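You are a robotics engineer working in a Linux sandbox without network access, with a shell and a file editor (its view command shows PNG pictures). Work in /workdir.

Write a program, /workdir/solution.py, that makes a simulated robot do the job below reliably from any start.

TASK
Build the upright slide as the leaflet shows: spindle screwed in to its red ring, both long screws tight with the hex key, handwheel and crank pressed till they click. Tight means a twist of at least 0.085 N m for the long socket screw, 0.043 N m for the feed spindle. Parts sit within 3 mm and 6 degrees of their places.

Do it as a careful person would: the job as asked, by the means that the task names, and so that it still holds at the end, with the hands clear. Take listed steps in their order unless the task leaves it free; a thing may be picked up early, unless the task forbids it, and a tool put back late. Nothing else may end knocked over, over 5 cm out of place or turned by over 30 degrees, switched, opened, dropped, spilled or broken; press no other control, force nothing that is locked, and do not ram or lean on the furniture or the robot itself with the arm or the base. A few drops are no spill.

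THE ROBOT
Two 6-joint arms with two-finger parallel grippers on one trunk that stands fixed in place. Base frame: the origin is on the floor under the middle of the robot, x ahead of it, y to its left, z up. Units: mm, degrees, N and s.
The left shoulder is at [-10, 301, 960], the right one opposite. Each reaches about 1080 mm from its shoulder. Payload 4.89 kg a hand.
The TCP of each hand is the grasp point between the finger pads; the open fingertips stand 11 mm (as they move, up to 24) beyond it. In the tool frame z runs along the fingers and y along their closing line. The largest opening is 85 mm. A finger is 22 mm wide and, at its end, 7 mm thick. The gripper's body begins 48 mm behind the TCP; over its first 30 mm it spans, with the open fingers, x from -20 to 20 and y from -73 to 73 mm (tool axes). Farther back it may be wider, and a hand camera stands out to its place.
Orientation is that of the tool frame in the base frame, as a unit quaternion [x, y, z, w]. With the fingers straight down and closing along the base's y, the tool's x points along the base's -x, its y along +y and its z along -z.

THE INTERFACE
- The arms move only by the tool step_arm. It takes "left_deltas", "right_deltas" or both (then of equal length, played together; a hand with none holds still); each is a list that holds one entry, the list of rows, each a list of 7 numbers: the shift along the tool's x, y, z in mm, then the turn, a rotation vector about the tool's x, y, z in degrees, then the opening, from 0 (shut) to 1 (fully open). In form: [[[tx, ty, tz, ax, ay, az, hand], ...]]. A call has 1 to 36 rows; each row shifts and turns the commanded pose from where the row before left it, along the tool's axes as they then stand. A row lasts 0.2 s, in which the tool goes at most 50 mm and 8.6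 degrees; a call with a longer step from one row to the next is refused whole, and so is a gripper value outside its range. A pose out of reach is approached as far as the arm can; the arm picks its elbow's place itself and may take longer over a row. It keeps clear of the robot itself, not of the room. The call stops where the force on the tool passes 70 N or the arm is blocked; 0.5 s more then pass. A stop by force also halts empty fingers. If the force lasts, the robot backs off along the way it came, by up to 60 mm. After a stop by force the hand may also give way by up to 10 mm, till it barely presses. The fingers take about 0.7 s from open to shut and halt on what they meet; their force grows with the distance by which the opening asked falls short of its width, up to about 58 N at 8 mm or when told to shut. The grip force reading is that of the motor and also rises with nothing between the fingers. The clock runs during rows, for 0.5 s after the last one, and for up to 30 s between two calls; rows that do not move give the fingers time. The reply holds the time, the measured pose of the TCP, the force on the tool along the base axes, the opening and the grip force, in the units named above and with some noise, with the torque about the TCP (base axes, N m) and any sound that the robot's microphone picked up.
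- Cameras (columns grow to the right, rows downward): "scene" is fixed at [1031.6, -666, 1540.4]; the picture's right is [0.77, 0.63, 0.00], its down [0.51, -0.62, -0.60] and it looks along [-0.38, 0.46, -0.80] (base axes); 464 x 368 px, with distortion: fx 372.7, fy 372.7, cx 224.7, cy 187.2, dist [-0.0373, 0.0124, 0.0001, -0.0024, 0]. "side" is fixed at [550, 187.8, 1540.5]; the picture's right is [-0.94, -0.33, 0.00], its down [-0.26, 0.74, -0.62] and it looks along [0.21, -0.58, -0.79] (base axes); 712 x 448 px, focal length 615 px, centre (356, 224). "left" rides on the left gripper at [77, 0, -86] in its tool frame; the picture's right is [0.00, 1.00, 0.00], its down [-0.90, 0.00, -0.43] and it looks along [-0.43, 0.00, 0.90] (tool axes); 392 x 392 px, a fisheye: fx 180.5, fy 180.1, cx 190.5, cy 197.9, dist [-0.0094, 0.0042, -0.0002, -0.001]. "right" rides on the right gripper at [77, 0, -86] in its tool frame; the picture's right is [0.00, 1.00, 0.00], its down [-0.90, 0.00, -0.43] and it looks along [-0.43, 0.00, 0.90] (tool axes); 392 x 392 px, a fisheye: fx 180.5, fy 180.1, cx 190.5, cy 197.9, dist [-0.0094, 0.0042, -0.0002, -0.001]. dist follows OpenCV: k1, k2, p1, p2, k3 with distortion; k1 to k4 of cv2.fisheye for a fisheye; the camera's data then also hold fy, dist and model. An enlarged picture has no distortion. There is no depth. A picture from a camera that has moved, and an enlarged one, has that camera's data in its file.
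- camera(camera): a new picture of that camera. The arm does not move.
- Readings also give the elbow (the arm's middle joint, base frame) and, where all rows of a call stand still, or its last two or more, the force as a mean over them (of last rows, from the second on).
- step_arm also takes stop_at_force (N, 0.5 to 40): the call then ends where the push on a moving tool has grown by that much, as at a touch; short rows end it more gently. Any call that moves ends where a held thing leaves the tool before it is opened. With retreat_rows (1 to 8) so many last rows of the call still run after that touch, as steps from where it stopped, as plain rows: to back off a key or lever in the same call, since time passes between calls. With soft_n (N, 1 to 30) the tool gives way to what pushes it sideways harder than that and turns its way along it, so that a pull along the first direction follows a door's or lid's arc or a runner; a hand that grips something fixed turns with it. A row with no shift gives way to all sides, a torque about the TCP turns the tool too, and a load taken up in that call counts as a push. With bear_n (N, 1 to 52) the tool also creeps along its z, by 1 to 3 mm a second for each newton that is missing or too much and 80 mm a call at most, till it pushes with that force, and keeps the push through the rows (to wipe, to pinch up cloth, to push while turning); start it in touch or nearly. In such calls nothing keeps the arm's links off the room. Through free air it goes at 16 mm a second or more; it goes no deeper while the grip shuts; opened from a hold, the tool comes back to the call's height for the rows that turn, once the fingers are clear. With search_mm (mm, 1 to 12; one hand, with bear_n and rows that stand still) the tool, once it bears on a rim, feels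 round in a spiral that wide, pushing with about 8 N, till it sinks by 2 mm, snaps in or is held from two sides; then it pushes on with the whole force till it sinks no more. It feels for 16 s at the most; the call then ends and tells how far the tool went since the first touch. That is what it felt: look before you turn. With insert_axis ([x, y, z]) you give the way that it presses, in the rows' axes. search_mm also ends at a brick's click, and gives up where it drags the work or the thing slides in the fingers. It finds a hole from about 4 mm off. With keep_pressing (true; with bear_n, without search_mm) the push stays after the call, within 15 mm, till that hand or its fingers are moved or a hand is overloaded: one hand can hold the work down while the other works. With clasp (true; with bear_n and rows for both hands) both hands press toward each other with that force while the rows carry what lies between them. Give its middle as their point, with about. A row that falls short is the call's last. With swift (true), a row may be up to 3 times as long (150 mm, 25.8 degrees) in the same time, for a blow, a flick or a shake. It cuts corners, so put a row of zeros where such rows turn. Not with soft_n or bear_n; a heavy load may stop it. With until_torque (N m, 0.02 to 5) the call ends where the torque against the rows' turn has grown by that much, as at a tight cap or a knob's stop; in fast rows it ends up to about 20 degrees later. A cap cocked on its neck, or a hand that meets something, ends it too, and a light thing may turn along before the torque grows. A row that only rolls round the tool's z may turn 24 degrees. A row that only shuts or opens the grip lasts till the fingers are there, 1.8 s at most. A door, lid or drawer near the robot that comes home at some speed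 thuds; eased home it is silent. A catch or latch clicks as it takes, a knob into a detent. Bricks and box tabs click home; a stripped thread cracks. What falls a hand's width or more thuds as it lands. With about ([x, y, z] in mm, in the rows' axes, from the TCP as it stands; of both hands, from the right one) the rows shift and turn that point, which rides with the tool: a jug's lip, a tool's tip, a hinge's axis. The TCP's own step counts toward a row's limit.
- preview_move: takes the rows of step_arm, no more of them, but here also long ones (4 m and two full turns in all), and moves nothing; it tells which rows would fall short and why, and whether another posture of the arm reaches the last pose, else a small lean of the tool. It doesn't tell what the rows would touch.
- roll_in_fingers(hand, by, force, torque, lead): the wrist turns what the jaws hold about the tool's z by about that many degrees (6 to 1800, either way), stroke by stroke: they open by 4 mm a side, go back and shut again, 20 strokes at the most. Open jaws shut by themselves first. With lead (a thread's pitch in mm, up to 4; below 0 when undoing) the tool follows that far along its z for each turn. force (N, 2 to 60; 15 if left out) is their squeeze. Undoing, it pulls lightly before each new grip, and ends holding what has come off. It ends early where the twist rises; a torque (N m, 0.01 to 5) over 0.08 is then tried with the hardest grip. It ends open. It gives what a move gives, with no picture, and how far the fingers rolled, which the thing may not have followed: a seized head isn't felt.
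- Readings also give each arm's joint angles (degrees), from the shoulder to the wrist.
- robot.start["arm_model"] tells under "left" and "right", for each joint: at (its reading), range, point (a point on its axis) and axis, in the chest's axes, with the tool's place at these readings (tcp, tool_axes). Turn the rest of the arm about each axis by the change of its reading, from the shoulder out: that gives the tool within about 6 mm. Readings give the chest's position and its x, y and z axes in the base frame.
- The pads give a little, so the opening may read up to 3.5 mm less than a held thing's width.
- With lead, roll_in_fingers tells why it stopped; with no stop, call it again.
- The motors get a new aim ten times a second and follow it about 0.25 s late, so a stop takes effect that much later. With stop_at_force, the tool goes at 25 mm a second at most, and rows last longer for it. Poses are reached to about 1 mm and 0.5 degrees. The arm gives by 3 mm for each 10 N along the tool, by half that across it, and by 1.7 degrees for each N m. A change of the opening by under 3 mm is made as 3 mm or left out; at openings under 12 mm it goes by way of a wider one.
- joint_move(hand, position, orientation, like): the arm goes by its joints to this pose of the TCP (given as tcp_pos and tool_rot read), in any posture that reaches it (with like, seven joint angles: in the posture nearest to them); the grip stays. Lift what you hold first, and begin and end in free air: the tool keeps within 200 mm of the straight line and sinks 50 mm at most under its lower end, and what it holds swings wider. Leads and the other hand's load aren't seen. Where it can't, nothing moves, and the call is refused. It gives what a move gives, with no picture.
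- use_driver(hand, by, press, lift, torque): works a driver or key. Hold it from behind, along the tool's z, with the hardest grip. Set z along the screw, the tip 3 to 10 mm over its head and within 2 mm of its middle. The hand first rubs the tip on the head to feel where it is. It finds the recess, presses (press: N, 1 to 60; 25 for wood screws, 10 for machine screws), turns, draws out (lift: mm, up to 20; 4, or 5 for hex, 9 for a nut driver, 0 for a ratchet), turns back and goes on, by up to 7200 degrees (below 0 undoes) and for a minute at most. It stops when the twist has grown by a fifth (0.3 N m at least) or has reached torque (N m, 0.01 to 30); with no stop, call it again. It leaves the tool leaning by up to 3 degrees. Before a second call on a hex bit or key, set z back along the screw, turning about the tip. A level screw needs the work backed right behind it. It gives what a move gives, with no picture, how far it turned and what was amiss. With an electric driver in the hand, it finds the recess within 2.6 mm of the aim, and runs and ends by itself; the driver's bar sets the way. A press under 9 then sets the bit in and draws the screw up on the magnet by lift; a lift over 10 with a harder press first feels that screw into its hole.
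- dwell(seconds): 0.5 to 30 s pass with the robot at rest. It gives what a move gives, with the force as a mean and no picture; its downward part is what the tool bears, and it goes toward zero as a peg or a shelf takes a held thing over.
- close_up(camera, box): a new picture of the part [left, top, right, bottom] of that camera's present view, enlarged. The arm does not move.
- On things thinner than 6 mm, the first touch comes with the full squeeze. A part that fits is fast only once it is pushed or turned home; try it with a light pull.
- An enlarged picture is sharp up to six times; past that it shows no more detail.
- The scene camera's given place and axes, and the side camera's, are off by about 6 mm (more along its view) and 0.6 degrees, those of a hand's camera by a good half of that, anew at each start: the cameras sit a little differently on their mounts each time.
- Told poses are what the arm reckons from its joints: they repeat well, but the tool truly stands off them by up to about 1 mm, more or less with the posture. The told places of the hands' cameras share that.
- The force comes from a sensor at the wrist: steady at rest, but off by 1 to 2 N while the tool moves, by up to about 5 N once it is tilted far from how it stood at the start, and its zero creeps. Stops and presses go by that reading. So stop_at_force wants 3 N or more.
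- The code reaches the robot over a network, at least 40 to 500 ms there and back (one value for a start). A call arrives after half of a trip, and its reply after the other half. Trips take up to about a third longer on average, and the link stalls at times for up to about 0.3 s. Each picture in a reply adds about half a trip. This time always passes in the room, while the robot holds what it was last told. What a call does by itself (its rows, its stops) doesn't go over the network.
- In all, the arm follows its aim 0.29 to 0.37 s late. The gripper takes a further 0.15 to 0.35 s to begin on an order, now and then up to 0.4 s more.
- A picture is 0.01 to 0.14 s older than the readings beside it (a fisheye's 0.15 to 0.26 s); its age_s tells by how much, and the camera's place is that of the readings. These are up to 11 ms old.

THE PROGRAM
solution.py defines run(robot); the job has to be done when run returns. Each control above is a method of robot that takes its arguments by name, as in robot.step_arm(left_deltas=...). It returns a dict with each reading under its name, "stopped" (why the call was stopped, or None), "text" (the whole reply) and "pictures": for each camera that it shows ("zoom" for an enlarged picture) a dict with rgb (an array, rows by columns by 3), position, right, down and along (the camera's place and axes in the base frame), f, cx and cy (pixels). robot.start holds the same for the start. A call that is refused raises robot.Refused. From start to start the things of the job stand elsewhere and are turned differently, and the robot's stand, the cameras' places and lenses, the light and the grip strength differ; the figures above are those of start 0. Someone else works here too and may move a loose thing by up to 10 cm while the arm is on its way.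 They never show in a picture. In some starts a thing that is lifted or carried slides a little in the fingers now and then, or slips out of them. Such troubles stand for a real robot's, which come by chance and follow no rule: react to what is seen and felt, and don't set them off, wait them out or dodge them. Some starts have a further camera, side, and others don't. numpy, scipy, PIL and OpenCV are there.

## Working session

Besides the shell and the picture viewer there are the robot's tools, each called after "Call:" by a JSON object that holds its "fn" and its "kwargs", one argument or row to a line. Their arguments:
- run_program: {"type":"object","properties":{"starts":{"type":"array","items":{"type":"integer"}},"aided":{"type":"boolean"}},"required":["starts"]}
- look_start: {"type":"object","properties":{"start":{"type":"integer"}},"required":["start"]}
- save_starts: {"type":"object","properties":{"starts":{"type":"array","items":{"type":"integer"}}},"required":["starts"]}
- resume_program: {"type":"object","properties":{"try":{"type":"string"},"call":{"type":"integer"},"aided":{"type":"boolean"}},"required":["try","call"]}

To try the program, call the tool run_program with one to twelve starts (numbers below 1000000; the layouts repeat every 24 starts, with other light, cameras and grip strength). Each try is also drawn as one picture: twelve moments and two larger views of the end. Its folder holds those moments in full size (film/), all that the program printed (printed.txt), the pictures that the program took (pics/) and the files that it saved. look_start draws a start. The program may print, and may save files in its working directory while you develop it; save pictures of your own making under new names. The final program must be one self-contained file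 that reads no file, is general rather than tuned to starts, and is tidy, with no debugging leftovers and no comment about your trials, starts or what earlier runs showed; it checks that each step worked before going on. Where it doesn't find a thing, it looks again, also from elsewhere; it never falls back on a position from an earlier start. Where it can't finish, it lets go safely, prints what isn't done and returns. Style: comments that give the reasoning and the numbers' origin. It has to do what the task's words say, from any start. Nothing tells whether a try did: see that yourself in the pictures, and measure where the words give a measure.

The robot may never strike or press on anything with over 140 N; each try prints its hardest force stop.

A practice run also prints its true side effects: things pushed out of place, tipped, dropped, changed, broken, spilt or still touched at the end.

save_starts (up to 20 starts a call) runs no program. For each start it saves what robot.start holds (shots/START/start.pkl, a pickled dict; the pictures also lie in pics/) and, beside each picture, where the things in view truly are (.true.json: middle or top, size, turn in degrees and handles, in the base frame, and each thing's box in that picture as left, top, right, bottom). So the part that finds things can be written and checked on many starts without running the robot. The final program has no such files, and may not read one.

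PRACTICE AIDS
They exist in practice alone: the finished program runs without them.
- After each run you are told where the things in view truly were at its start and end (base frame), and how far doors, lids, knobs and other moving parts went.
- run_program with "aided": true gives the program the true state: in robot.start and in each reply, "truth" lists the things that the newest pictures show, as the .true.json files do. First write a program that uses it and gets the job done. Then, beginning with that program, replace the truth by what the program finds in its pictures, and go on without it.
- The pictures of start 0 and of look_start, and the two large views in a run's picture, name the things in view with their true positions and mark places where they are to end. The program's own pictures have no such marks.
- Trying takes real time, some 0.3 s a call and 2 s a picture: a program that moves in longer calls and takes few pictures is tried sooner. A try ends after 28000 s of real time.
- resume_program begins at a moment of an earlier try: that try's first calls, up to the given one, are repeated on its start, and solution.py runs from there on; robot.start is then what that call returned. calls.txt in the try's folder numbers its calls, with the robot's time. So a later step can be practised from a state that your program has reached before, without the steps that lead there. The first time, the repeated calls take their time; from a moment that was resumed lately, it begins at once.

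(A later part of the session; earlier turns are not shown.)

```bash
cd /workdir && cat p4_hand.py
```

```text
# ------------------------------------------------------------------------------------- arms

# Link sizes, worked out from robot.start["arm_model"]: the wrist's offset from the plane of the
# arm, upper arm, forearm, the link between the wrist's bends, and from there to the TCP.
WRIST_OFFSET, UPPER_ARM, FOREARM, WRIST_LINK, TOOL_LENGTH = 134, 425, 392, 100, 242
LONGEST_SPAN = UPPER_ARM + FOREARM - 2.5
ROLL_LIMIT = 168  # the last joint stops at 175 degrees
FULL_OPENING = 85
NOMINAL_MOUNT = shift([76.6, 0, -85.5]) @ turn(Y, -25.45) @ turn(Z, 90)  # the camera in the tool
# Hand yaw and lean, distance, and the view's tilt and bearing; yaws count from the arm's direction.
CALIBRATION_VIEWS = ((0, 0, 170, 0, 0), (0, 0, 260, 0, 0), (0, 0, 190, 22, 180), (0, 0, 190, 22, 90),
                     (0, -35, 170, 28, 0), (0, 15, 170, 35, 180), (100, 0, 170, 0, 0), (-100, 0, 170, 0, 0))
ROUTE_MARGIN = 14  # fast moves stray a few mm from their line
ARM_MARGIN = 12  # where the arm stops; in passing, half of it will do
CRUISING_HEIGHT = 50  # the table, the tallest loose part, is 42 high


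def tip_reach(opening):
    """How far the fingertips stand beyond the TCP; they swing back as they open."""
    return np.interp(opening, [0, 12, 25, 42, 64, 85], [22.9, 23.2, 22.7, 21.2, 16.7, 9.7])


@functools.lru_cache(None)
def gripper(opening):
    """The hand's shape in the tool frame, as pictures of it show, and points on its surface."""
    shape, inner, tip = Shape(), opening / 2, tip_reach(opening)
    # Each finger's outer flank runs from its tip over a knuckle to a knee beside the palm.
    knee, knee_y = -61 - 0.28 * opening, 62 + opening / 12
    flank = [knee, tip - 51, tip - 18, tip - 6], [knee_y, inner + 32, inner + 13, inner + 7]
    levels = [*(tip - np.array([0, 6, 14, 22, 30, 38, 46, 55, 64, 74])), -97]
    for side in (-1, 1):
        for bottom, top in zip(levels, levels[1:]):
            outer, half_x = np.interp([top, bottom], *flank).max(), 11 + 3 * (top < tip - 23)
            shape.solid((-half_x, half_x), (side * inner, side * outer), (top, bottom))
        shape.solid((-20, 20), (side * inner, side * (inner + 14)), (-70, tip - 37))  # inner link
    shape.solid((-20, 20), (-42, 42), (-104, -55))  # palm
    shape.solid((-39, 39), (-39, 39), (-170, -100), is_round=True)  # motor
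    shape.solid((-55, -30), (-20, 20), (-122, -86))  # junction box
    # The camera and its bracket take up room, but can't block the camera's own view.
    camera = Shape().solid((62, 97), (-16, 16), (-118, -84)).solid((30, 62), (-16, 16), (-135, -110))
    points = np.vstack([shape.surface(7.5), camera.surface(9)])
    # Points where two solids meet lie inside the whole.
    inside = np.all([shape.distance(points + 0.5 * side * axis) < 0.1 for axis in (X, Y, Z) for side in (-1, 1)], 0)
    return shape, np.unique(points[~inside].round(1), axis=0)


def between(start, end, long_way=False, step=15.0, step_angle=5.0):
    """Poses from one to another: the hand's lean and its spin about the upright change evenly."""
    def split(pose):
        normal = np.cross(-Z, pose[:3, 2])
        lean = normal / (length(normal) + 1e-12) * np.arctan2(length(normal), -pose[2, 2])
        return lean, heading(-Rotation.from_rotvec(-lean).apply(pose[:3, 0]))
    (lean0, yaw0), (lean1, yaw1) = split(start), split(end)
    spin = wrapped(yaw1 - yaw0)
    spin -= 360 * np.sign(spin) * long_way
    way, angle = end[:3, 3] - start[:3, 3], abs(spin) + np.degrees(length(lean1 - lean0))
    count = int(max(length(way) / step, angle / step_angle)) + 1
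    poses = []
    for share in np.arange(1, count + 1) / count:
        pose = tool_pose(start[:3, 3] + share * way, yaw0 + share * spin)
        pose[:3, :3] = cv2.Rodrigues(lean0 + share * (lean1 - lean0))[0] @ pose[:3, :3]
        poses.append(pose)
    return poses


def least_gap(spots, obstacles, enough, radii=0.0):
    """The least gap, up to `enough`, from points or balls to the obstacles."""
    (things, lows, highs), reach = obstacles, np.max(radii) + enough
    near = np.flatnonzero(((spots.max(0) + reach > lows) & (spots.min(0) - reach < highs)).all(1))
    return min([enough, *[(things[i].distance(spots, reach) - radii).min() for i in near]])


def around(point, field):
    return point + field / 2 * np.array([X, -X, Y, -Y, (X + Y) / 1.5, (X - Y) / 1.5, (Y - X) / 1.5, -(X + Y) / 1.5])


class Hand:
    """One arm with its gripper and camera."""

    def __init__(self, robot, name, bench):
        self.robot, self.name, self.bench = robot, name, bench
        self.side = 1 if name == "left" else -1
        start = self.reply = robot.start
        self.shoulder = np.add(start["arm_model"][name]["point"][0], start["chest position"])
        self.lens = start["pictures"][name]
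        self.mount = NOMINAL_MOUNT
        self.opening = FULL_OPENING  # as last asked for
        self.held, self.hold = None, None  # the part in the fingers and its pose in the tool frame
        self.rough_hold = None  # as at the grasp or the last slide; measuring starts from here
        self.sounds = []
        self.other = None

    # Readings

    def reading(self, key):
        return self.reply[f"{self.name}_{key}"]

    @property
    def pose(self):
        pose = shift(self.reading("tcp_pos"))
        pose[:3, :3] = Rotation.from_quat(self.reading("tool_rot")).as_matrix()
        return pose

    @property
    def width(self):
        return self.reading("gripper_width")

    # Reach and room

    def posture(self, pose):
        """The last joint's angle and balls (x, y, z, radius) that cover the arm; None out of reach."""
        axis = pose[:3, 2]
        wrist = pose[:3, 3] - TOOL_LENGTH * axis - self.shoulder
        if length(wrist[:2]) < 2 * WRIST_OFFSET:
            return None
        bearing = np.radians(heading(wrist)) + self.side * np.arcsin(WRIST_OFFSET / length(wrist[:2]))
        outward = np.array([np.cos(bearing), np.sin(bearing), 0])
        leftward = np.array([-outward[1], outward[0], 0])
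        link = np.cross(axis, leftward)
        if length(link) < 0.5:  # the wrist would be near its singular posture
            return None
        link /= length(link)
        bend, inward = wrist - WRIST_LINK * link, -self.side * leftward
        span = np.hypot(bend @ outward, bend[2])
        roll = np.degrees(np.arctan2(-link @ pose[:3, 1], -link @ pose[:3, 0]))
        if not 200 < span < LONGEST_SPAN or abs(roll) > ROLL_LIMIT:
            return None
        rise = np.arctan2(bend[2], bend @ outward) + np.arccos(
            (UPPER_ARM ** 2 + span ** 2 - FOREARM ** 2) / (2 * UPPER_ARM * span))
        elbow = UPPER_ARM * (np.cos(rise) * outward + np.sin(rise) * Z)
        hub = bend - WRIST_OFFSET * inward
        limbs = ((138 * inward, elbow + 138 * inward, 60, 9), (elbow + 150 * inward, elbow, 62, 4),
                 (elbow, hub, 56, 14), (hub, bend, 44, 5),
                 (bend - 20 * link, wrist, 44, 4), (wrist - 20 * axis, wrist + 90 * axis, 42, 4))
        return roll, np.vstack([np.c_[np.linspace(a, b, count) + self.shoulder, np.full(count, radius)]
                                for a, b, radius, count in limbs])

    def obstacles(self, ignore=()):
        """All that this arm must not touch, the other arm included, each with its bounding box."""
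        things = [thing for thing in self.bench.things if thing is not self.held and thing not in ignore]
        other, posture = Shape(), self.other.posture(self.other.pose)
        for *middle, radius in posture[1] if posture else ():
            other.solid(*[(value - radius, value + radius) for value in middle], is_round=True)
        things.append(Thing(Shape().solid((-100, 100), (-75, 75), (-170, 25)), self.other.pose))
        things += [Thing(other, np.eye(4))] * bool(posture)
        corners = np.array([thing.corners() for thing in things])
        return things, corners.min(1), corners.max(1)

    def arm_gap(self, pose, obstacles, enough=ARM_MARGIN):
        """The least gap, up to `enough`, from the arm's links to anything."""
        posture = self.posture(pose)
        if posture is None:
            return -np.inf
        return least_gap(posture[1][:, :3], obstacles, enough, posture[1][:, 3])

    def clearance(self, pose, obstacles, opening=None, load=None, enough=ROUTE_MARGIN, margin=ARM_MARGIN):
        """The least gap, up to `enough`, from the hand and its load (tool frame points) to anything.

        Where the arm's links don't keep their margin, there is none at all.
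        """
        if self.arm_gap(pose, obstacles, margin + 1) < margin:
            return -np.inf
        points = gripper(round(self.width if opening is None else opening))[1]
        return least_gap(carry(pose, points if load is None else np.vstack([points, load])), obstacles, enough)

    def load(self):
        return None if self.held is None else carry(self.hold, self.held.shape.surface(8))

    def raised(self, pose, height):
        """The pose at this height or above, drawn toward the shoulder if the arm's reach needs it."""
        inward = (self.shoulder - pose[:3, 3]) * [1, 1, 0]
        for pull in range(0, 200, 8):
            corner = shift(max(0, height - pose[2, 3]) * Z + pull * inward / length(inward)) @ pose
            if self.posture(corner):
                break
        return corner

    def route(self, goal):
        """The lowest clear way as legs of (end, whether it spins the long way, least gap), or None."""
        start, obstacles, load = self.pose, self.obstacles(), self.load()
        margin = np.clip(self.arm_gap(start, obstacles) - 2, -20, ARM_MARGIN / 2)
        ends = [(pose[:3, 3], max(self.clearance(pose, obstacles, load=load, margin=margin), -5))
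                for pose in (start, goal)]
        if ends[1][1] < 1:
            return None

        def leg(begin, end, long_way):
            poses, least = between(begin, end, long_way), np.inf
            postures = [self.posture(pose) for pose in poses]
            if None in postures or abs(np.diff([roll for roll, _ in postures])).max(initial=0) > 40:
                return None
            for pose in poses:
                # Straight over the ends a narrow gap will do; it has to open up away from them.
                wanted = [min(gap - 1, 2) + 0.4 * length((pose[:3, 3] - spot)[:2]) for spot, gap in ends]
                gap = self.clearance(pose, obstacles, load=load, margin=margin)
                if gap < min(ROUTE_MARGIN - 1, *wanted):
                    return None
                least = min(least, gap)
            return end, long_way, least

        def over(pose, height):
            # Loose parts may have been moved, so all but short ways pass over the tallest of them.
            points = np.vstack([gripper(round(self.width))[1], *[load] * (load is not None)])
            lacking = self.bench.height + CRUISING_HEIGHT - carry(pose, points)[:, 2].min()
            is_far = length((goal - start)[:2, 3]) > 25
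            return self.raised(pose, max(height, pose[2, 3] + lacking * is_far))

        def ways():
            heights = np.arange(min(start[2, 3], goal[2, 3], 1090), 1100, 25)
            yield from ([over(start, height), over(goal, height)] for height in heights)
            # Far out, the arm can rise only by drawing in, and may first have to swing clear.
            for height, swing in itertools.product(heights[::-2], (8, -8)):
                aside = turn(Z, swing, self.shoulder) @ over(start, 0)
                yield [over(start, 0), aside, over(aside, height), over(goal, height)]
            bearing = heading(start[:3, 3] + goal[:3, 3] - 2 * self.shoulder)
            hub = upright(self.shoulder, bearing) @ tool_pose([560, 0, 110], 0)
            yield from ([over(start, height), hub, over(goal, height)] for height in (940, 1000, 1060))

        for corners in ways():
            legs = []
            for begin, end in zip([start, *corners], [*corners, goal]):
                if not np.allclose(begin, end) and None not in legs:
                    legs.append(leg(begin, end, False) or leg(begin, end, True))
            if None not in legs:
                return legs
        return None

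    # Moving

    def call(self, control, **arguments):
        try:
            self.reply = getattr(self.robot, control)(**arguments)
        except self.robot.Refused as refusal:
            raise Setback(f"{control} was refused: {refusal}") from None
        self.sounds += [line for line in self.reply["text"].splitlines() if line.startswith("heard")]
        if self.held is not None:
            self.held.pose = self.pose @ self.hold
            if self.width < 2:
                part, self.held = self.held, None
                raise Dropped(part)
        return self.reply["stopped"]

    def play(self, rows, **options):
        """Runs rows of six numbers; returns why they were stopped, if they were."""
        rows = [[*map(float, row), self.opening / FULL_OPENING] for row in rows]
        for first in range(0, len(rows), 36):
            stopped = self.call("step_arm", **{f"{self.name}_deltas": [rows[first:first + 36]]}, **options)
            if stopped:
                return stopped
        return None

    def follow(self, poses, rest=0, **options):
        """Rows are reckoned from where the tool is read to be, so no error adds up between moves."""
        poses = [self.pose, *poses]
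        rows = [np.r_[(inverse(a) @ b)[:3, 3], rotation_between(a, b)] for a, b in zip(poses, poses[1:])]
        return self.play(rows + [np.zeros(6)] * rest, **options)

    def line(self, goal, step=40.0, long_way=False, **options):
        return self.follow(between(self.pose, goal, long_way, step, 8.3), **options)

    def rise(self, distance, step=20.0, **options):
        """Straight up, as far as the arm reaches."""
        poses = [pose for pose in between(self.pose, shift(distance * Z) @ self.pose, step=2) if self.posture(pose)]
        if poses:
            self.line(poses[-1], step, **options)

    def back_off(self):
        """Draws the open fingers off what they held: back along them, or else straight up."""
        goal = self.pose @ shift(-28 * Z)
        if self.posture(goal):
            self.line(goal, step=10)
        else:
            self.rise(28, step=10)

    def lower(self, distance, force, step=3.0, **options):
        """Straight down until something pushes back; True if it did."""
        return bool(self.line(shift(-distance * Z) @ self.pose, step, stop_at_force=force, **options))

    def travel(self, goal):
        """Goes to a pose by a clear way, slowly where that is narrow, and comes to rest."""
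        legs = self.route(goal)
        if legs is None:
            raise Setback("no clear way for the arm")
        for end, long_way, gap in legs:
            stopped = self.line(end, 40 if gap > 9 else 14, long_way, rest=3 * (end is legs[-1][0]))
            if stopped:
                raise Setback(f"a move was {stopped}")

    def settle(self, goal, point=(0, 0, 0), within=0.35):
        """Works off the joints' play until a point of the tool frame stands where the goal has it.

        Each try ends going down, so that going on downward does not shift the play again.
        Turning back takes the play along, about 0.6 mm, so small misses are made up only in part.
        """
        for tries in range(4):
            miss = carry(goal, point) - carry(self.pose, point)
            askew = length(rotation_between(self.pose, goal))
            if length(miss[:2]) < within and abs(miss[2]) < 1.5 and askew < 0.6:
                return
            share = 0.4 if tries and length(miss) < 1.2 else 1
            aim = goal if askew > 0.5 else shift(share * miss) @ self.pose
            above = [shift(height * Z) @ aim for height in (5, 2.5, 0)]
            self.follow(between(self.pose, above[0]) + above, rest=1)

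    def roll(self, degrees, rest=0, **options):
        """Turns the hand about its own axis, in the longest rows that are allowed for it."""
        count = int(abs(degrees) / 24) + 1
        return self.play([[0, 0, 0, 0, 0, degrees / count]] * count + [np.zeros(6)] * rest, **options)

    def set_fingers(self, opening):
        self.opening = opening
        self.play([np.zeros(6)] * 2)

    # Looking

    def snap(self, points):
        """An enlarged picture that takes in these points."""
        pixels = project(self.lens, self.pose @ self.mount, points)
        size = self.lens["rgb"].shape[0]
        # A sixth of the view is as sharp as it gets; boxes much over 160 px come back distorted.
        box = int(np.clip(np.ptp(pixels, axis=0).max(), size / 6 + 1, 160))
        left, top = np.clip((pixels.min(0) + pixels.max(0) - box) / 2, 0, size - box).astype(int).tolist()
        data = self.robot.close_up(camera=self.name, box=[left, top, left + box, top + box])["pictures"]["zoom"]
        # The picture's axes have one more decimal than the tool's reading, so they give its turn.
        tool = moved_to(camera_pose(data) @ inverse(NOMINAL_MOUNT), self.pose[:3, 3])
        blockers = [Thing(gripper(max(0, round(self.width - 3)))[0], tool)] + [self.held] * bool(self.held)
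        return Picture(data, tool @ self.mount, tool, blockers)

    def look(self, point, field, *arguments, **options):
        """Goes to a view of a spot and takes an enlarged picture that is `field` wide there."""
        pose = self.view(point, field, *arguments, **options)
        if pose is None:
            raise Setback("no place from which to look")
        self.travel(pose)
        return self.snap(around(point, field))

    def view(self, point, field, distance=160.0, like=None, bearing=None, tilts=(0, 8, 16, 24, 32, 40)):
        """The tool's pose for seeing a spot from as nearly straight above as the arm allows, or None.

        From there a place doesn't depend on heights, and with the hand turned as it will be
        to work there (`like`), the errors of the arm and the camera's mount largely cancel.
        The view tilts toward the shoulder if it must, or toward `bearing` if that is given.
        """
        like = self.pose if like is None else like
        bearing = heading(self.shoulder - point) if bearing is None else bearing
        turns = [like] + [tool_pose(point, yaw, lean) for lean in (0, -20, 20, -40, 40) for yaw in range(0, 360, 20)]
        options = []
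        for tilt, extra, hand in itertools.product(tilts, (0, 40, 90), turns):
            ray = -(upright((0, 0, 0), bearing) @ turn(Y, tilt))[:3, 2]
            camera = hand[:3, :3] @ self.mount[:3]
            if ray @ camera[:, 2] > np.cos(np.radians(38)):
                cost = 6 * tilts.index(tilt) ** 1.3 + extra / 10 + length(rotation_between(like, hand)) / 12
                options.append((cost + 2 * (hand is not like), moved_to(hand, point - (distance + extra) * ray - camera[:, 3])))
        spots = point + min(0.25 * field, 30) * np.array([0 * X, X, -X, Y, -Y])
        obstacles, load = self.obstacles(), self.load()

        def is_good(pose):
            own = [Thing(gripper(round(self.width))[0], pose)]
            own += [Thing(self.held.shape, pose @ self.hold)] if self.held else []
            return (self.posture(pose) and in_sight(spots, carry(pose, self.mount[:3, 3]), own).all()
                    and self.clearance(pose, obstacles, load=load) >= ROUTE_MARGIN - 2)

        good = filter(is_good, (pose for _, pose in sorted(options, key=lambda option: option[0])))
        return next((pose for pose in itertools.islice(good, 8) if self.route(pose) is not None), None)

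    def measure_hold(self):
        """Measures how the held part sits in the fingers; False if the picture doesn't show it well.

        The pads fix it but for a shift along them and a turn about the closing line.  A slide
        along the fingers looks much like such a shift, so it is assumed only if it fits better.
        """
        part = self.held
        picture = self.snap(part.middle + 1.25 * (carry(part.pose, part.shape.surface(8)) - part.middle))
        part.pose = picture.tool @ self.rough_hold
        (x, y, z), spot = picture.tool[:3, :3].T, carry(part.pose, GRIPS[part.name].spot)
        plays = [Play(x, 1.5, spot), Play(y, 1)]
        if part.name not in ROUND_PARTS or self.hold[2, 2] > -0.9:
            plays.insert(0, Play(z, 1.5, spot))
        steady = match(picture, part, plays + [Play(y, 4, spot), Play(x, 2.5), Play(z, 0.6)])
        slid = match(picture, part, plays + [Play(y, 15, spot), Play(x, 8), Play(z, 12)])
        best = slid if slid.quality > steady.quality + 0.06 else steady
        if best.quality > 0.5:
            self.hold = inverse(picture.tool) @ best.pose
            self.rough_hold = self.hold if best is slid else self.rough_hold
        part.pose = self.pose @ self.hold
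        return best.quality > 0.5

    def sight(self, anchors):
        """Views of the two column tops from all sides, as (picture, which column, pixel).

        Turning the hand shows where the camera sits across it; leaning it shows how far along.
        """
        middle, sightings = anchors.mean(0), []
        outward = heading(middle - self.shoulder)
        for yaw, lean, distance, tilt, bearing in CALIBRATION_VIEWS:
            try:
                picture = self.look(middle, 80, distance, tool_pose(middle, outward + yaw, lean),
                                    outward + bearing, (tilt,))
            except Setback:
                continue
            for i, anchor in enumerate(anchors):
                found = match(picture, Thing(COLUMN_TOP, shift(anchor)), flat_play(anchor, 12))
                if found.quality > 0.65:
                    sightings.append((picture, i, picture.project(found.pose[:3, 3])))
        if len(sightings) < 1.2 * len(CALIBRATION_VIEWS):
            raise Setback("too few views of the columns to calibrate the camera")
        return sightings

    def calibrate(self, sightings, anchors, height_error):
        """Finds the camera's true mount and returns the places of the sighted column tops."""
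        def unpack(values):
            mount = NOMINAL_MOUNT @ shift(values[:3]) @ turn(values[3:6], 1)
            return mount, anchors + np.c_[values[7:].reshape(2, 2), [values[6]] * 2]

        def misses(values):
            mount, places = unpack(values)
            seen = [(project(picture.lens, picture.tool @ mount, places[i]) - pixel)
                    * length(places[i] - picture.eye) / picture.lens["f"] for picture, i, pixel in sightings]
            # A sighting is good to 0.2 mm; the mount is said to be off by some 4 mm and 0.4 degrees.
            return np.r_[np.ravel(seen) / 0.2, values[:7] / [4, 4, 6, 0.4, 0.4, 0.4, height_error]]

        solution = least_squares(misses, np.zeros(11), loss="soft_l1")
        if np.median(abs(solution.fun)) > 1.5:
            raise Setback("the views of the columns disagree")
        self.mount, places = unpack(solution.x)
        return places

    def touch(self, point):
        """Rests the shut fingertips on a point; returns how much higher than that they stopped."""
        self.set_fingers(0)
        poses = [tool_pose(point + (tip_reach(0) + 12) * Z, yaw) for yaw in range(0, 360, 30)]
        obstacles = self.obstacles()
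        pose = max(poses, key=lambda pose: self.clearance(pose, obstacles, enough=8)
                   - length(rotation_between(self.pose, pose)) / 100)
        self.travel(pose)
        self.settle(pose, within=0.5)
        if not self.lower(19, force=5, step=1.2):
            self.rise(19)
            raise Setback("nothing is felt where a part should be")
        return self.pose[2, 3] - tip_reach(0) - point[2]

    def draw_in(self):
        """Pulls the hand a stretch toward its shoulder, which is safe before the room is known."""
        inward = (self.shoulder - self.pose[:3, 3]) * [1, 1, 0]
        if length(inward) > 450:
            self.line(shift(90 * inward / length(inward) + 20 * Z) @ self.pose, rest=3)

    def park(self):
        """Folds the arm in, as far out of the other's way as the room allows."""
        for bearing in range(15, -75, -15):
            pose = turn(Z, self.side * bearing, self.shoulder) @ tool_pose(self.shoulder + [390, 0, 130], 0)
            if self.clearance(pose, self.obstacles(), enough=50) >= 50 and self.route(pose) is not None:
                return self.travel(pose)
```

```bash
cd /workdir && cat p1_shapes.py p5_grasp.py
```

```text
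"""Builds the upright slide of the leaflet with one arm and its hand camera.

The program finds the bench by its bolted racks, calibrates the hand camera on the columns
that stand there and surveys the loose parts.  Each part is then measured from straight above,
picked up, measured again in the fingers, and lowered onto its freshly measured seat until it
is felt to rest at the right height.

Units are mm, degrees and N.  Poses are 4x4 matrices, in the base frame unless said otherwise.
"""
import copy
import functools
import itertools
from collections import namedtuple

import cv2
import numpy as np
from scipy import ndimage
from scipy.optimize import least_squares
from scipy.spatial.transform import Rotation


class Setback(Exception):
    """A step did not work out; it may be tried again."""


class Dropped(Setback):
    """A part has left the fingers."""

    def __init__(self, part):
        super().__init__(f"the {part.name} left the fingers")
        self.part = part


# ------------------------------------------------------------------------------------ poses

X, Y, Z = np.eye(3)


def shift(vector):
    pose = np.eye(4)
    pose[:3, 3] = vector
    return pose


def turn(axis, degrees, pivot=(0, 0, 0)):
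    pose = np.eye(4)
    pose[:3, :3] = cv2.Rodrigues(np.radians(degrees) * np.asarray(axis, float))[0]
    pose[:3, 3] = pivot - pose[:3, :3] @ pivot
    return pose


def upright(position, yaw=0.0):
    return shift(position) @ turn(Z, yaw)


def tool_pose(position, yaw, lean=0.0):
    """Fingers down and closing across `yaw`; a lean tips them toward that direction."""
    return upright(position, yaw) @ turn(Y, 180 - lean)


def moved_to(pose, position):
    return shift(position - pose[:3, 3]) @ pose


def carry(pose, points):
    return np.asarray(points, float) @ pose[:3, :3].T + pose[:3, 3]


def inverse(pose):
    return np.linalg.inv(pose)


def length(vectors):
    return np.linalg.norm(vectors, axis=-1)


def heading(vector):
    return np.degrees(np.arctan2(vector[1], vector[0]))


def wrapped(degrees):
    return (degrees + 180) % 360 - 180


def rotation_between(start, end):
    """The rotation vector from one pose to another, in the first one's axes."""
    return Rotation.from_matrix(start[:3, :3].T @ end[:3, :3]).as_rotvec(degrees=True)


# ----------------------------------------------------------------------------------- shapes

class Shape:
    """Boxes and turned bodies, for distances, and their edges, for matching with pictures."""

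    def __init__(self):
        self.middles, self.halves, self.is_round = [], [], []
        self.low, self.high = np.full(3, np.inf), np.full(3, -np.inf)
        self.circles, self.lines, self.barrels = [], [], []
        self.fillets = []

    def solid(self, xs, ys, zs, is_round=False):
        low, high = np.sort(np.array([xs, ys, zs], float)).T
        self.low, self.high = np.minimum(self.low, low), np.maximum(self.high, high)
        self.middles.append((low + high) / 2)
        self.halves.append((high - low) / 2)
        self.is_round.append(is_round)
        return self

    def box(self, xs, ys, zs, chamfer=0.0):
        """A block with its edges; the chamfer runs round its top."""
        def outline(inset, z):
            return [np.array([xs[i] + inset * (1 - 2 * i), ys[j] + inset * (1 - 2 * j), z])
                    for i, j in ((0, 0), (1, 0), (1, 1), (0, 1))]
        loops = [outline(0, zs[0]), outline(0, zs[1] - chamfer)]
        self.lines += zip(*loops)
        for loop in loops + [outline(chamfer, zs[1])] * (chamfer > 0):
            self.lines += zip(loop, loop[1:] + loop[:1])
        return self.solid(xs, ys, zs)

    def rounded(self, xs, ys, zs, radius):
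        """A block with rounded edges, which show only where they are part of its outline."""
        sides = np.array([xs, ys, zs], float)
        for along in range(3):
            for signs in itertools.product((-1, 1), repeat=2):
                outward = np.insert(signs, along, 0)
                middle = sides.mean(1) + outward * (np.ptp(sides, axis=1) / 2 - radius)
                half = np.eye(3)[along] * (np.ptp(sides[along]) / 2 - radius)
                self.fillets.append((middle - half, middle + half, radius, outward))
        return self.solid(*sides + np.array([0.3, -0.3]) * radius)

    def turned(self, *profile):
        """A body of revolution about z from its (radius, height) profile, bottom to top."""
        self.circles += [(np.array([0.0, 0.0, z]), radius) for radius, z in profile]
        for (r0, z0), (r1, z1) in zip(profile, profile[1:]):
            radius = min(r0, r1)
            if z1 > z0:
                self.solid((-radius, radius), (-radius, radius), (z0, z1), is_round=True)
                self.barrels += [(radius, z0, z1)] * (r0 == r1)
        return self

    def holes(self, xs, z, *radii):
        """The mouths of holes along the x axis: each has a circle for its bore and its chamfer."""
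        self.circles += [(np.array([x, 0.0, z]), radius) for x in xs for radius in radii]
        return self

    def distance(self, points):
        """The signed distance of points, given in the shape's frame, from its surface."""
        halves, is_round = np.array(self.halves), np.array(self.is_round)
        offset = abs(points[..., None, :] - np.array(self.middles))
        beyond = offset - halves
        radial = np.hypot(offset[..., 0], offset[..., 1]) - halves[:, 0]
        beyond[..., 0] = np.where(is_round, radial, beyond[..., 0])
        beyond[..., 1] = np.where(is_round, -np.inf, beyond[..., 1])
        return (length(np.maximum(beyond, 0)) + np.minimum(beyond.max(-1), 0)).min(-1)

    def surface(self, spacing):
        """Points spread over the outside of every solid."""
        points = []
        for middle, half, is_round in zip(self.middles, self.halves, self.is_round):
            axes = [np.linspace(-1, 1, int(np.ceil(2 * h / spacing)) + 1) for h in half]
            grid = np.stack(np.meshgrid(*axes), -1).reshape(-1, 3)
            grid = grid[abs(grid).max(1) == 1]
            if is_round:
                grid[:, :2] /= np.maximum(1, length(grid[:, :2]))[:, None]
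            points.append(middle + grid * half)
        return np.vstack(points)

    def edges(self, eye, spacing):
        """Points on all edges and on the outlines seen from `eye`, with their tangents."""
        lines, points, tangents = list(self.lines), [], []
        for radius, z0, z1 in self.barrels:
            if length(eye[:2]) > radius:
                for side in (-1, 1):
                    angle = np.arctan2(eye[1], eye[0]) + side * np.arccos(radius / length(eye[:2]))
                    base = radius * np.array([np.cos(angle), np.sin(angle), 0])
                    lines.append((base + z0 * Z, base + z1 * Z))
        for start, end, radius, outward in self.fillets:
            normal = np.cross(end - start, eye - start)
            normal *= np.sign(normal @ outward) / length(normal)
            if (normal * outward >= 0).all():
                lines.append((start + radius * normal, end + radius * normal))
        for start, end in lines:
            count = max(1, int(length(end - start) / spacing))
            points.append(start + np.outer((np.arange(count) + 0.5) / count, end - start))
            tangents.append(np.tile((end - start) / length(end - start), (count, 1)))
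        for middle, radius in self.circles:
            # Small circles get more than their share of points: they mark where parts mate.
            count = 4 * max(8, int(np.pi * radius / spacing / 2))
            angles = np.arange(count) * 2 * np.pi / count
            outward = np.outer(np.cos(angles), X) + np.outer(np.sin(angles), Y)
            points.append(middle + radius * outward)
            tangents.append(np.cross(Z, outward))
        return np.vstack(points), np.vstack(tangents)


class Thing:
    """A shape at a pose, and the hole that it stands in, if any."""

    def __init__(self, shape, pose, name="", hole=None):
        self.shape, self.pose, self.name, self.hole = shape, pose, name, hole

    @property
    def position(self):
        return self.pose[:3, 3]

    @property
    def middle(self):
        return carry(self.pose, (self.shape.low + self.shape.high) / 2)

    def corners(self):
        return carry(self.pose, list(itertools.product(*zip(self.shape.low, self.shape.high))))

    def distance(self, points, within=np.inf):
        """Signed distances; those of `within` and more are not worked out."""
        local = carry(inverse(self.pose), points)
        near = ((local > self.shape.low - within) & (local < self.shape.high + within)).all(-1)
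        result = np.full(near.shape, float(within))
        if near.any():
            result[near] = self.shape.distance(local[near])
        return result


def suppose(thing, pose, question):
    """The answer to a question if the thing were at this pose."""
    was, thing.pose = thing.pose, pose
    try:
        return question()
    finally:
        thing.pose = was


def in_sight(points, eye, things):
    """Which points are not hidden from the eye by any of the things."""
    rays = eye - points
    # Fine steps near the point catch its own part; later ones are finer than a finger is thick.
    steps = np.concatenate([[0.7, 1.5, 2.5, 4], np.arange(6, length(rays).min() - 30, 4)])
    samples = points[:, None] + (rays / length(rays)[:, None])[:, None] * steps[:, None]
    seen = np.ones(len(points), bool)
    low, high = samples.min((0, 1)), samples.max((0, 1))
    for thing in things:
        corners = thing.corners()
        if (corners.max(0) > low).all() and (corners.min(0) < high).all():
            seen[seen] = (thing.distance(samples[seen], within=1) > -0.1).all(1)
    return seen


def face(*radii):
    """Circles about the origin: the end of a rod or the mouth of a hole."""
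    rim = max(radii)
    return Shape().holes([0], 0, *radii).solid((-rim, rim), (-rim, rim), (-0.1, 0), is_round=True)


# The parts, as measured in enlarged pictures.  Each stands on its origin as it does in the
# finished slide, with x along the line of the columns and the label and the slots toward -y.
COLUMN_OFFSET = 24.0
CRANK_OFFSET = 19.0
BOTH_COLUMNS = (-COLUMN_OFFSET, COLUMN_OFFSET)
SHAPES = {
    "foot": Shape().box((-58, 58), (-38, 38), (0, 22), 0.9).holes(BOTH_COLUMNS, 22, 7.1, 8.15),
    "column": Shape().turned((6.5, 0), (7, 0.5), (7, 99.5), (6.5, 100)).holes([0], 100, 3.2, 4.1),
    "buffer ring": Shape().turned((12, 0), (12, 7.8)).holes([0], 8, 7.2, 8.4),
    "table": Shape().box((-38, 38), (-21, 13), (0, 35.8)).holes(BOTH_COLUMNS, 36, 7.15)
                    .turned((9, 36), (9, 41.5), (8.5, 42)).holes([0], 42, 4.35, 5.7),
    "spindle": Shape().turned((4.2, 0), (5, 0.8), (5, 37.5), (9, 37.5), (9, 43.3), (5, 43.5),
                              (5, 75.3), (4, 75.5), (4, 84.1), (3.05, 85)),
    "thrust ring": Shape().turned((10, 0), (10, 6.6), (9.6, 7)).holes([0], 7, 5.1, 6.25),
    "head plate": Shape().box((-38, 38), (-16, 16), (0, 16), 0.8).holes([0], 16, 5.1, 5.9)
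                         .holes(BOTH_COLUMNS, 16, 3.3, 4),
    "screw": Shape().turned((2.4, 0), (3, 0.6), (3, 118), (5, 118), (5, 123.5), (4.5, 124))
                    .holes([0], 124, 2.8),
    "key": Shape().turned((2.7, 0), (2.7, 70), (7.7, 70), (7.7, 91))
                  .rounded((-34, 34), (-8, 8), (90, 106), 4),
    "collar": Shape().turned((13, 0), (13, 11.8)).holes([0], 12, 5.1, 5.7),
    "handwheel": Shape().turned((12, 0), (27, 6), (27, 15), (26, 16)).holes([0], 16, 4.05, 4.55)
                        .holes([CRANK_OFFSET], 16, 3.15),
    "crank": Shape().turned((2.4, 0), (3, 0.6), (3, 8), (6.4, 8), (6.4, 34.2), (4.7, 36)),
}
# Faces to aim by.
FOOT_HOLE, COLUMN_TOP, NUT_MOUTH = face(7.1, 8.15), face(3.2, 4.1, 6.5, 7), face(4.35, 5.7, 8.5, 9)
PLATE_HOLE, SCREW_HEAD, COLLAR_TOP = face(3.3, 4), face(2.8, 4.5, 5), face(5.1, 5.7, 13)
SPINDLE_TOP, CRANK_HOLE = face(3.05, 4).holes([0], -9.6, 5), face(3.15)
ROUND_PARTS = ("column", "buffer ring", "spindle", "thrust ring", "screw", "collar", "handwheel", "crank")


def resting(kind, tilt=0.0, roll=0.0):
    """The pose of a part that is tipped over by these angles and lies on z = 0, about the origin."""
    shape, pose = SHAPES[kind], turn(Y, tilt) @ turn(Z, roll)
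    lowest = carry(pose, shape.surface(2))[:, 2].min()
    return shift([*-Thing(shape, pose).middle[:2], -lowest]) @ pose


# ----------------------------------------------------------------------------------- grasps

# The spot of a part that the pads hold, how far below it the fingertips reach, and the ways to
# close on it as (direction, width); no direction means any diameter.  Only the first way is
# used for fitting.  The spots are high enough for the fingers to clear what is already built.
Grip = namedtuple("Grip", "spot bite ways")
GRIPS = {
    "foot": Grip((0, 0, 11), 9, [(Y, 76)]),
    "column": Grip((0, 0, 90), 9, [(None, 14)]),
    "buffer ring": Grip((0, 0, 4), 4, [(None, 24)]),
    "table": Grip((0, -4, 28), 8, [(Y, 34), (X, 76)]),
    "spindle": Grip((0, 0, 69), 7, [(None, 10)]),
    "thrust ring": Grip((0, 0, 4), 4, [(None, 20)]),
    "head plate": Grip((0, 0, 8), 6, [(Y, 32), (X, 76)]),
    "screw": Grip((0, 0, 121), 7, [(None, 10)]),
    "key": Grip((0, 0, 98), 12, [(X, 68), (Y, 16)]),  # lengthwise, the handle hides no shaft
    "collar": Grip((0, 0, 6), 4, [(None, 26)]),
    "handwheel": Grip((0, 0, 10), 7, [(None, 54)]),
    "crank": Grip((0, 0, 28), 7, [(None, 13), (Z, 36)]),
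}
PAD_HALF_WIDTH = 11
HOVER = 25  # the last stretch down to a part is guarded
LEAST_GAP = 2.0  # places are known to about 1 mm
RELEASE_GAP = 4  # on each side, on letting go
Grasp = namedtuple("Grasp", "pose width opening hold")
EVERY_SPIN = range(0, 360, 15)


def grasp_pose(part, width, yaw, lean, floor):
    """The tool's pose for a grasp whose fingertips stay above `floor`."""
    grip, tip = GRIPS[part.name], tip_reach(width)
    spot, axes = carry(part.pose, grip.spot), tool_pose((0, 0, 0), yaw, lean)[:3, :3]
    closing = axes[:, 1] if part.pose[2, 2] < 0.9 else 0 * Y
    spot += closing * (closing @ (part.middle - spot))
    slope = axes[2, 0]
    # Leaning pads reach down only with one corner, so that is the one to put beside the spot.
    position = spot - axes @ [-np.clip(14 * slope, -7, 7), 0, tip - 3]
    corner = axes @ [-PAD_HALF_WIDTH * np.sign(slope), 0, tip]
    position[2] = max(floor, spot[2] - grip.bite) - corner[2]
    # What leans in its rack is taken at that lean, so that it comes to lie along the fingers.
    askew = np.cross(Z, part.pose[:3, 2]) * (part.pose[2, 2] > 0.9)
    return turn(askew, np.degrees(1), spot) @ tool_pose(position, yaw, lean)


def closing_yaws(part, direction):
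    """The hand's yaws at which level pads lie flat on the part."""
    axis = part.pose[:3, 2]
    if direction is None:
        return range(0, 360, 10) if abs(axis[2]) > 0.9 else (heading(axis), heading(-axis))
    normal = part.pose[:3, :3] @ direction
    return (heading(normal) + 90, heading(normal) - 90) if abs(normal[2]) < 0.2 else ()


def grasps(hand, part, leans, ways):
    """The grasps that the arm reaches and that have room, roomiest first for each lean in turn."""
    obstacles = hand.obstacles(ignore=[part, hand.bench.fixtures[0]])
    with_bench = hand.obstacles(ignore=[part])
    for lean, floor in itertools.product(leans, (1.2, 4)):
        options = []
        for direction, width in ways:
            for yaw in closing_yaws(part, direction):
                pose = grasp_pose(part, width, yaw, lean, hand.bench.height + floor)
                hover = shift(HOVER * Z) @ pose
                if not (hand.posture(pose) and hand.posture(hover)):
                    continue
                for slack in (14, 7):
                    opening = min(width + slack, FULL_OPENING)
                    gap = min(hand.clearance(at, obstacles, opening, enough=10) for at in (pose, hover))
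                    if gap >= LEAST_GAP and hand.clearance(pose, with_bench, opening, enough=1) > 0:
                        cost = (length(rotation_between(hand.pose, pose)) / 90 - gap - slack / 3
                                + 2 * (not sees_from_above(hand, pose, part.middle)))
                        options.append((cost, Grasp(pose, width, opening, inverse(pose) @ part.pose)))
                        break
        yield from (grasp for _, grasp in sorted(options, key=lambda option: option[0]))


def sees_from_above(hand, pose, point):
    """Whether the arm can hold its camera straight over a point with the hand turned like this."""
    return hand.posture(moved_to(pose, point + 160 * Z - pose[:3, :3] @ hand.mount[:3, 3])) is not None


def best_placing(hand, part, hold, width, places, lift):
    """Of these poses for a held part, the one that leaves the hand the most room; None if none does."""
    obstacles, best, best_cost = hand.obstacles(ignore=[part]), None, np.inf
    for place in places:
        pose = place @ inverse(hold)
        posture = hand.posture(pose)
        if posture and pose[2, 2] < -0.17 and hand.posture(shift(lift * Z) @ pose):
            # The fingertips may come as close to the bench as they were in picking the part up.
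            gap = hand.clearance(shift(Z) @ pose, obstacles, min(width + 2 * RELEASE_GAP, FULL_OPENING), enough=8)
            cost = (abs(posture[0]) / 90 - gap + 100 * length(place[2, :2]) * (place[2, 2] > 0.9)
                    + 2 * (not sees_from_above(hand, pose, place[:3, 3] + 20 * Z)))
            if gap >= 1.2 and cost < best_cost:
                best, best_cost = place, cost
    return best
```

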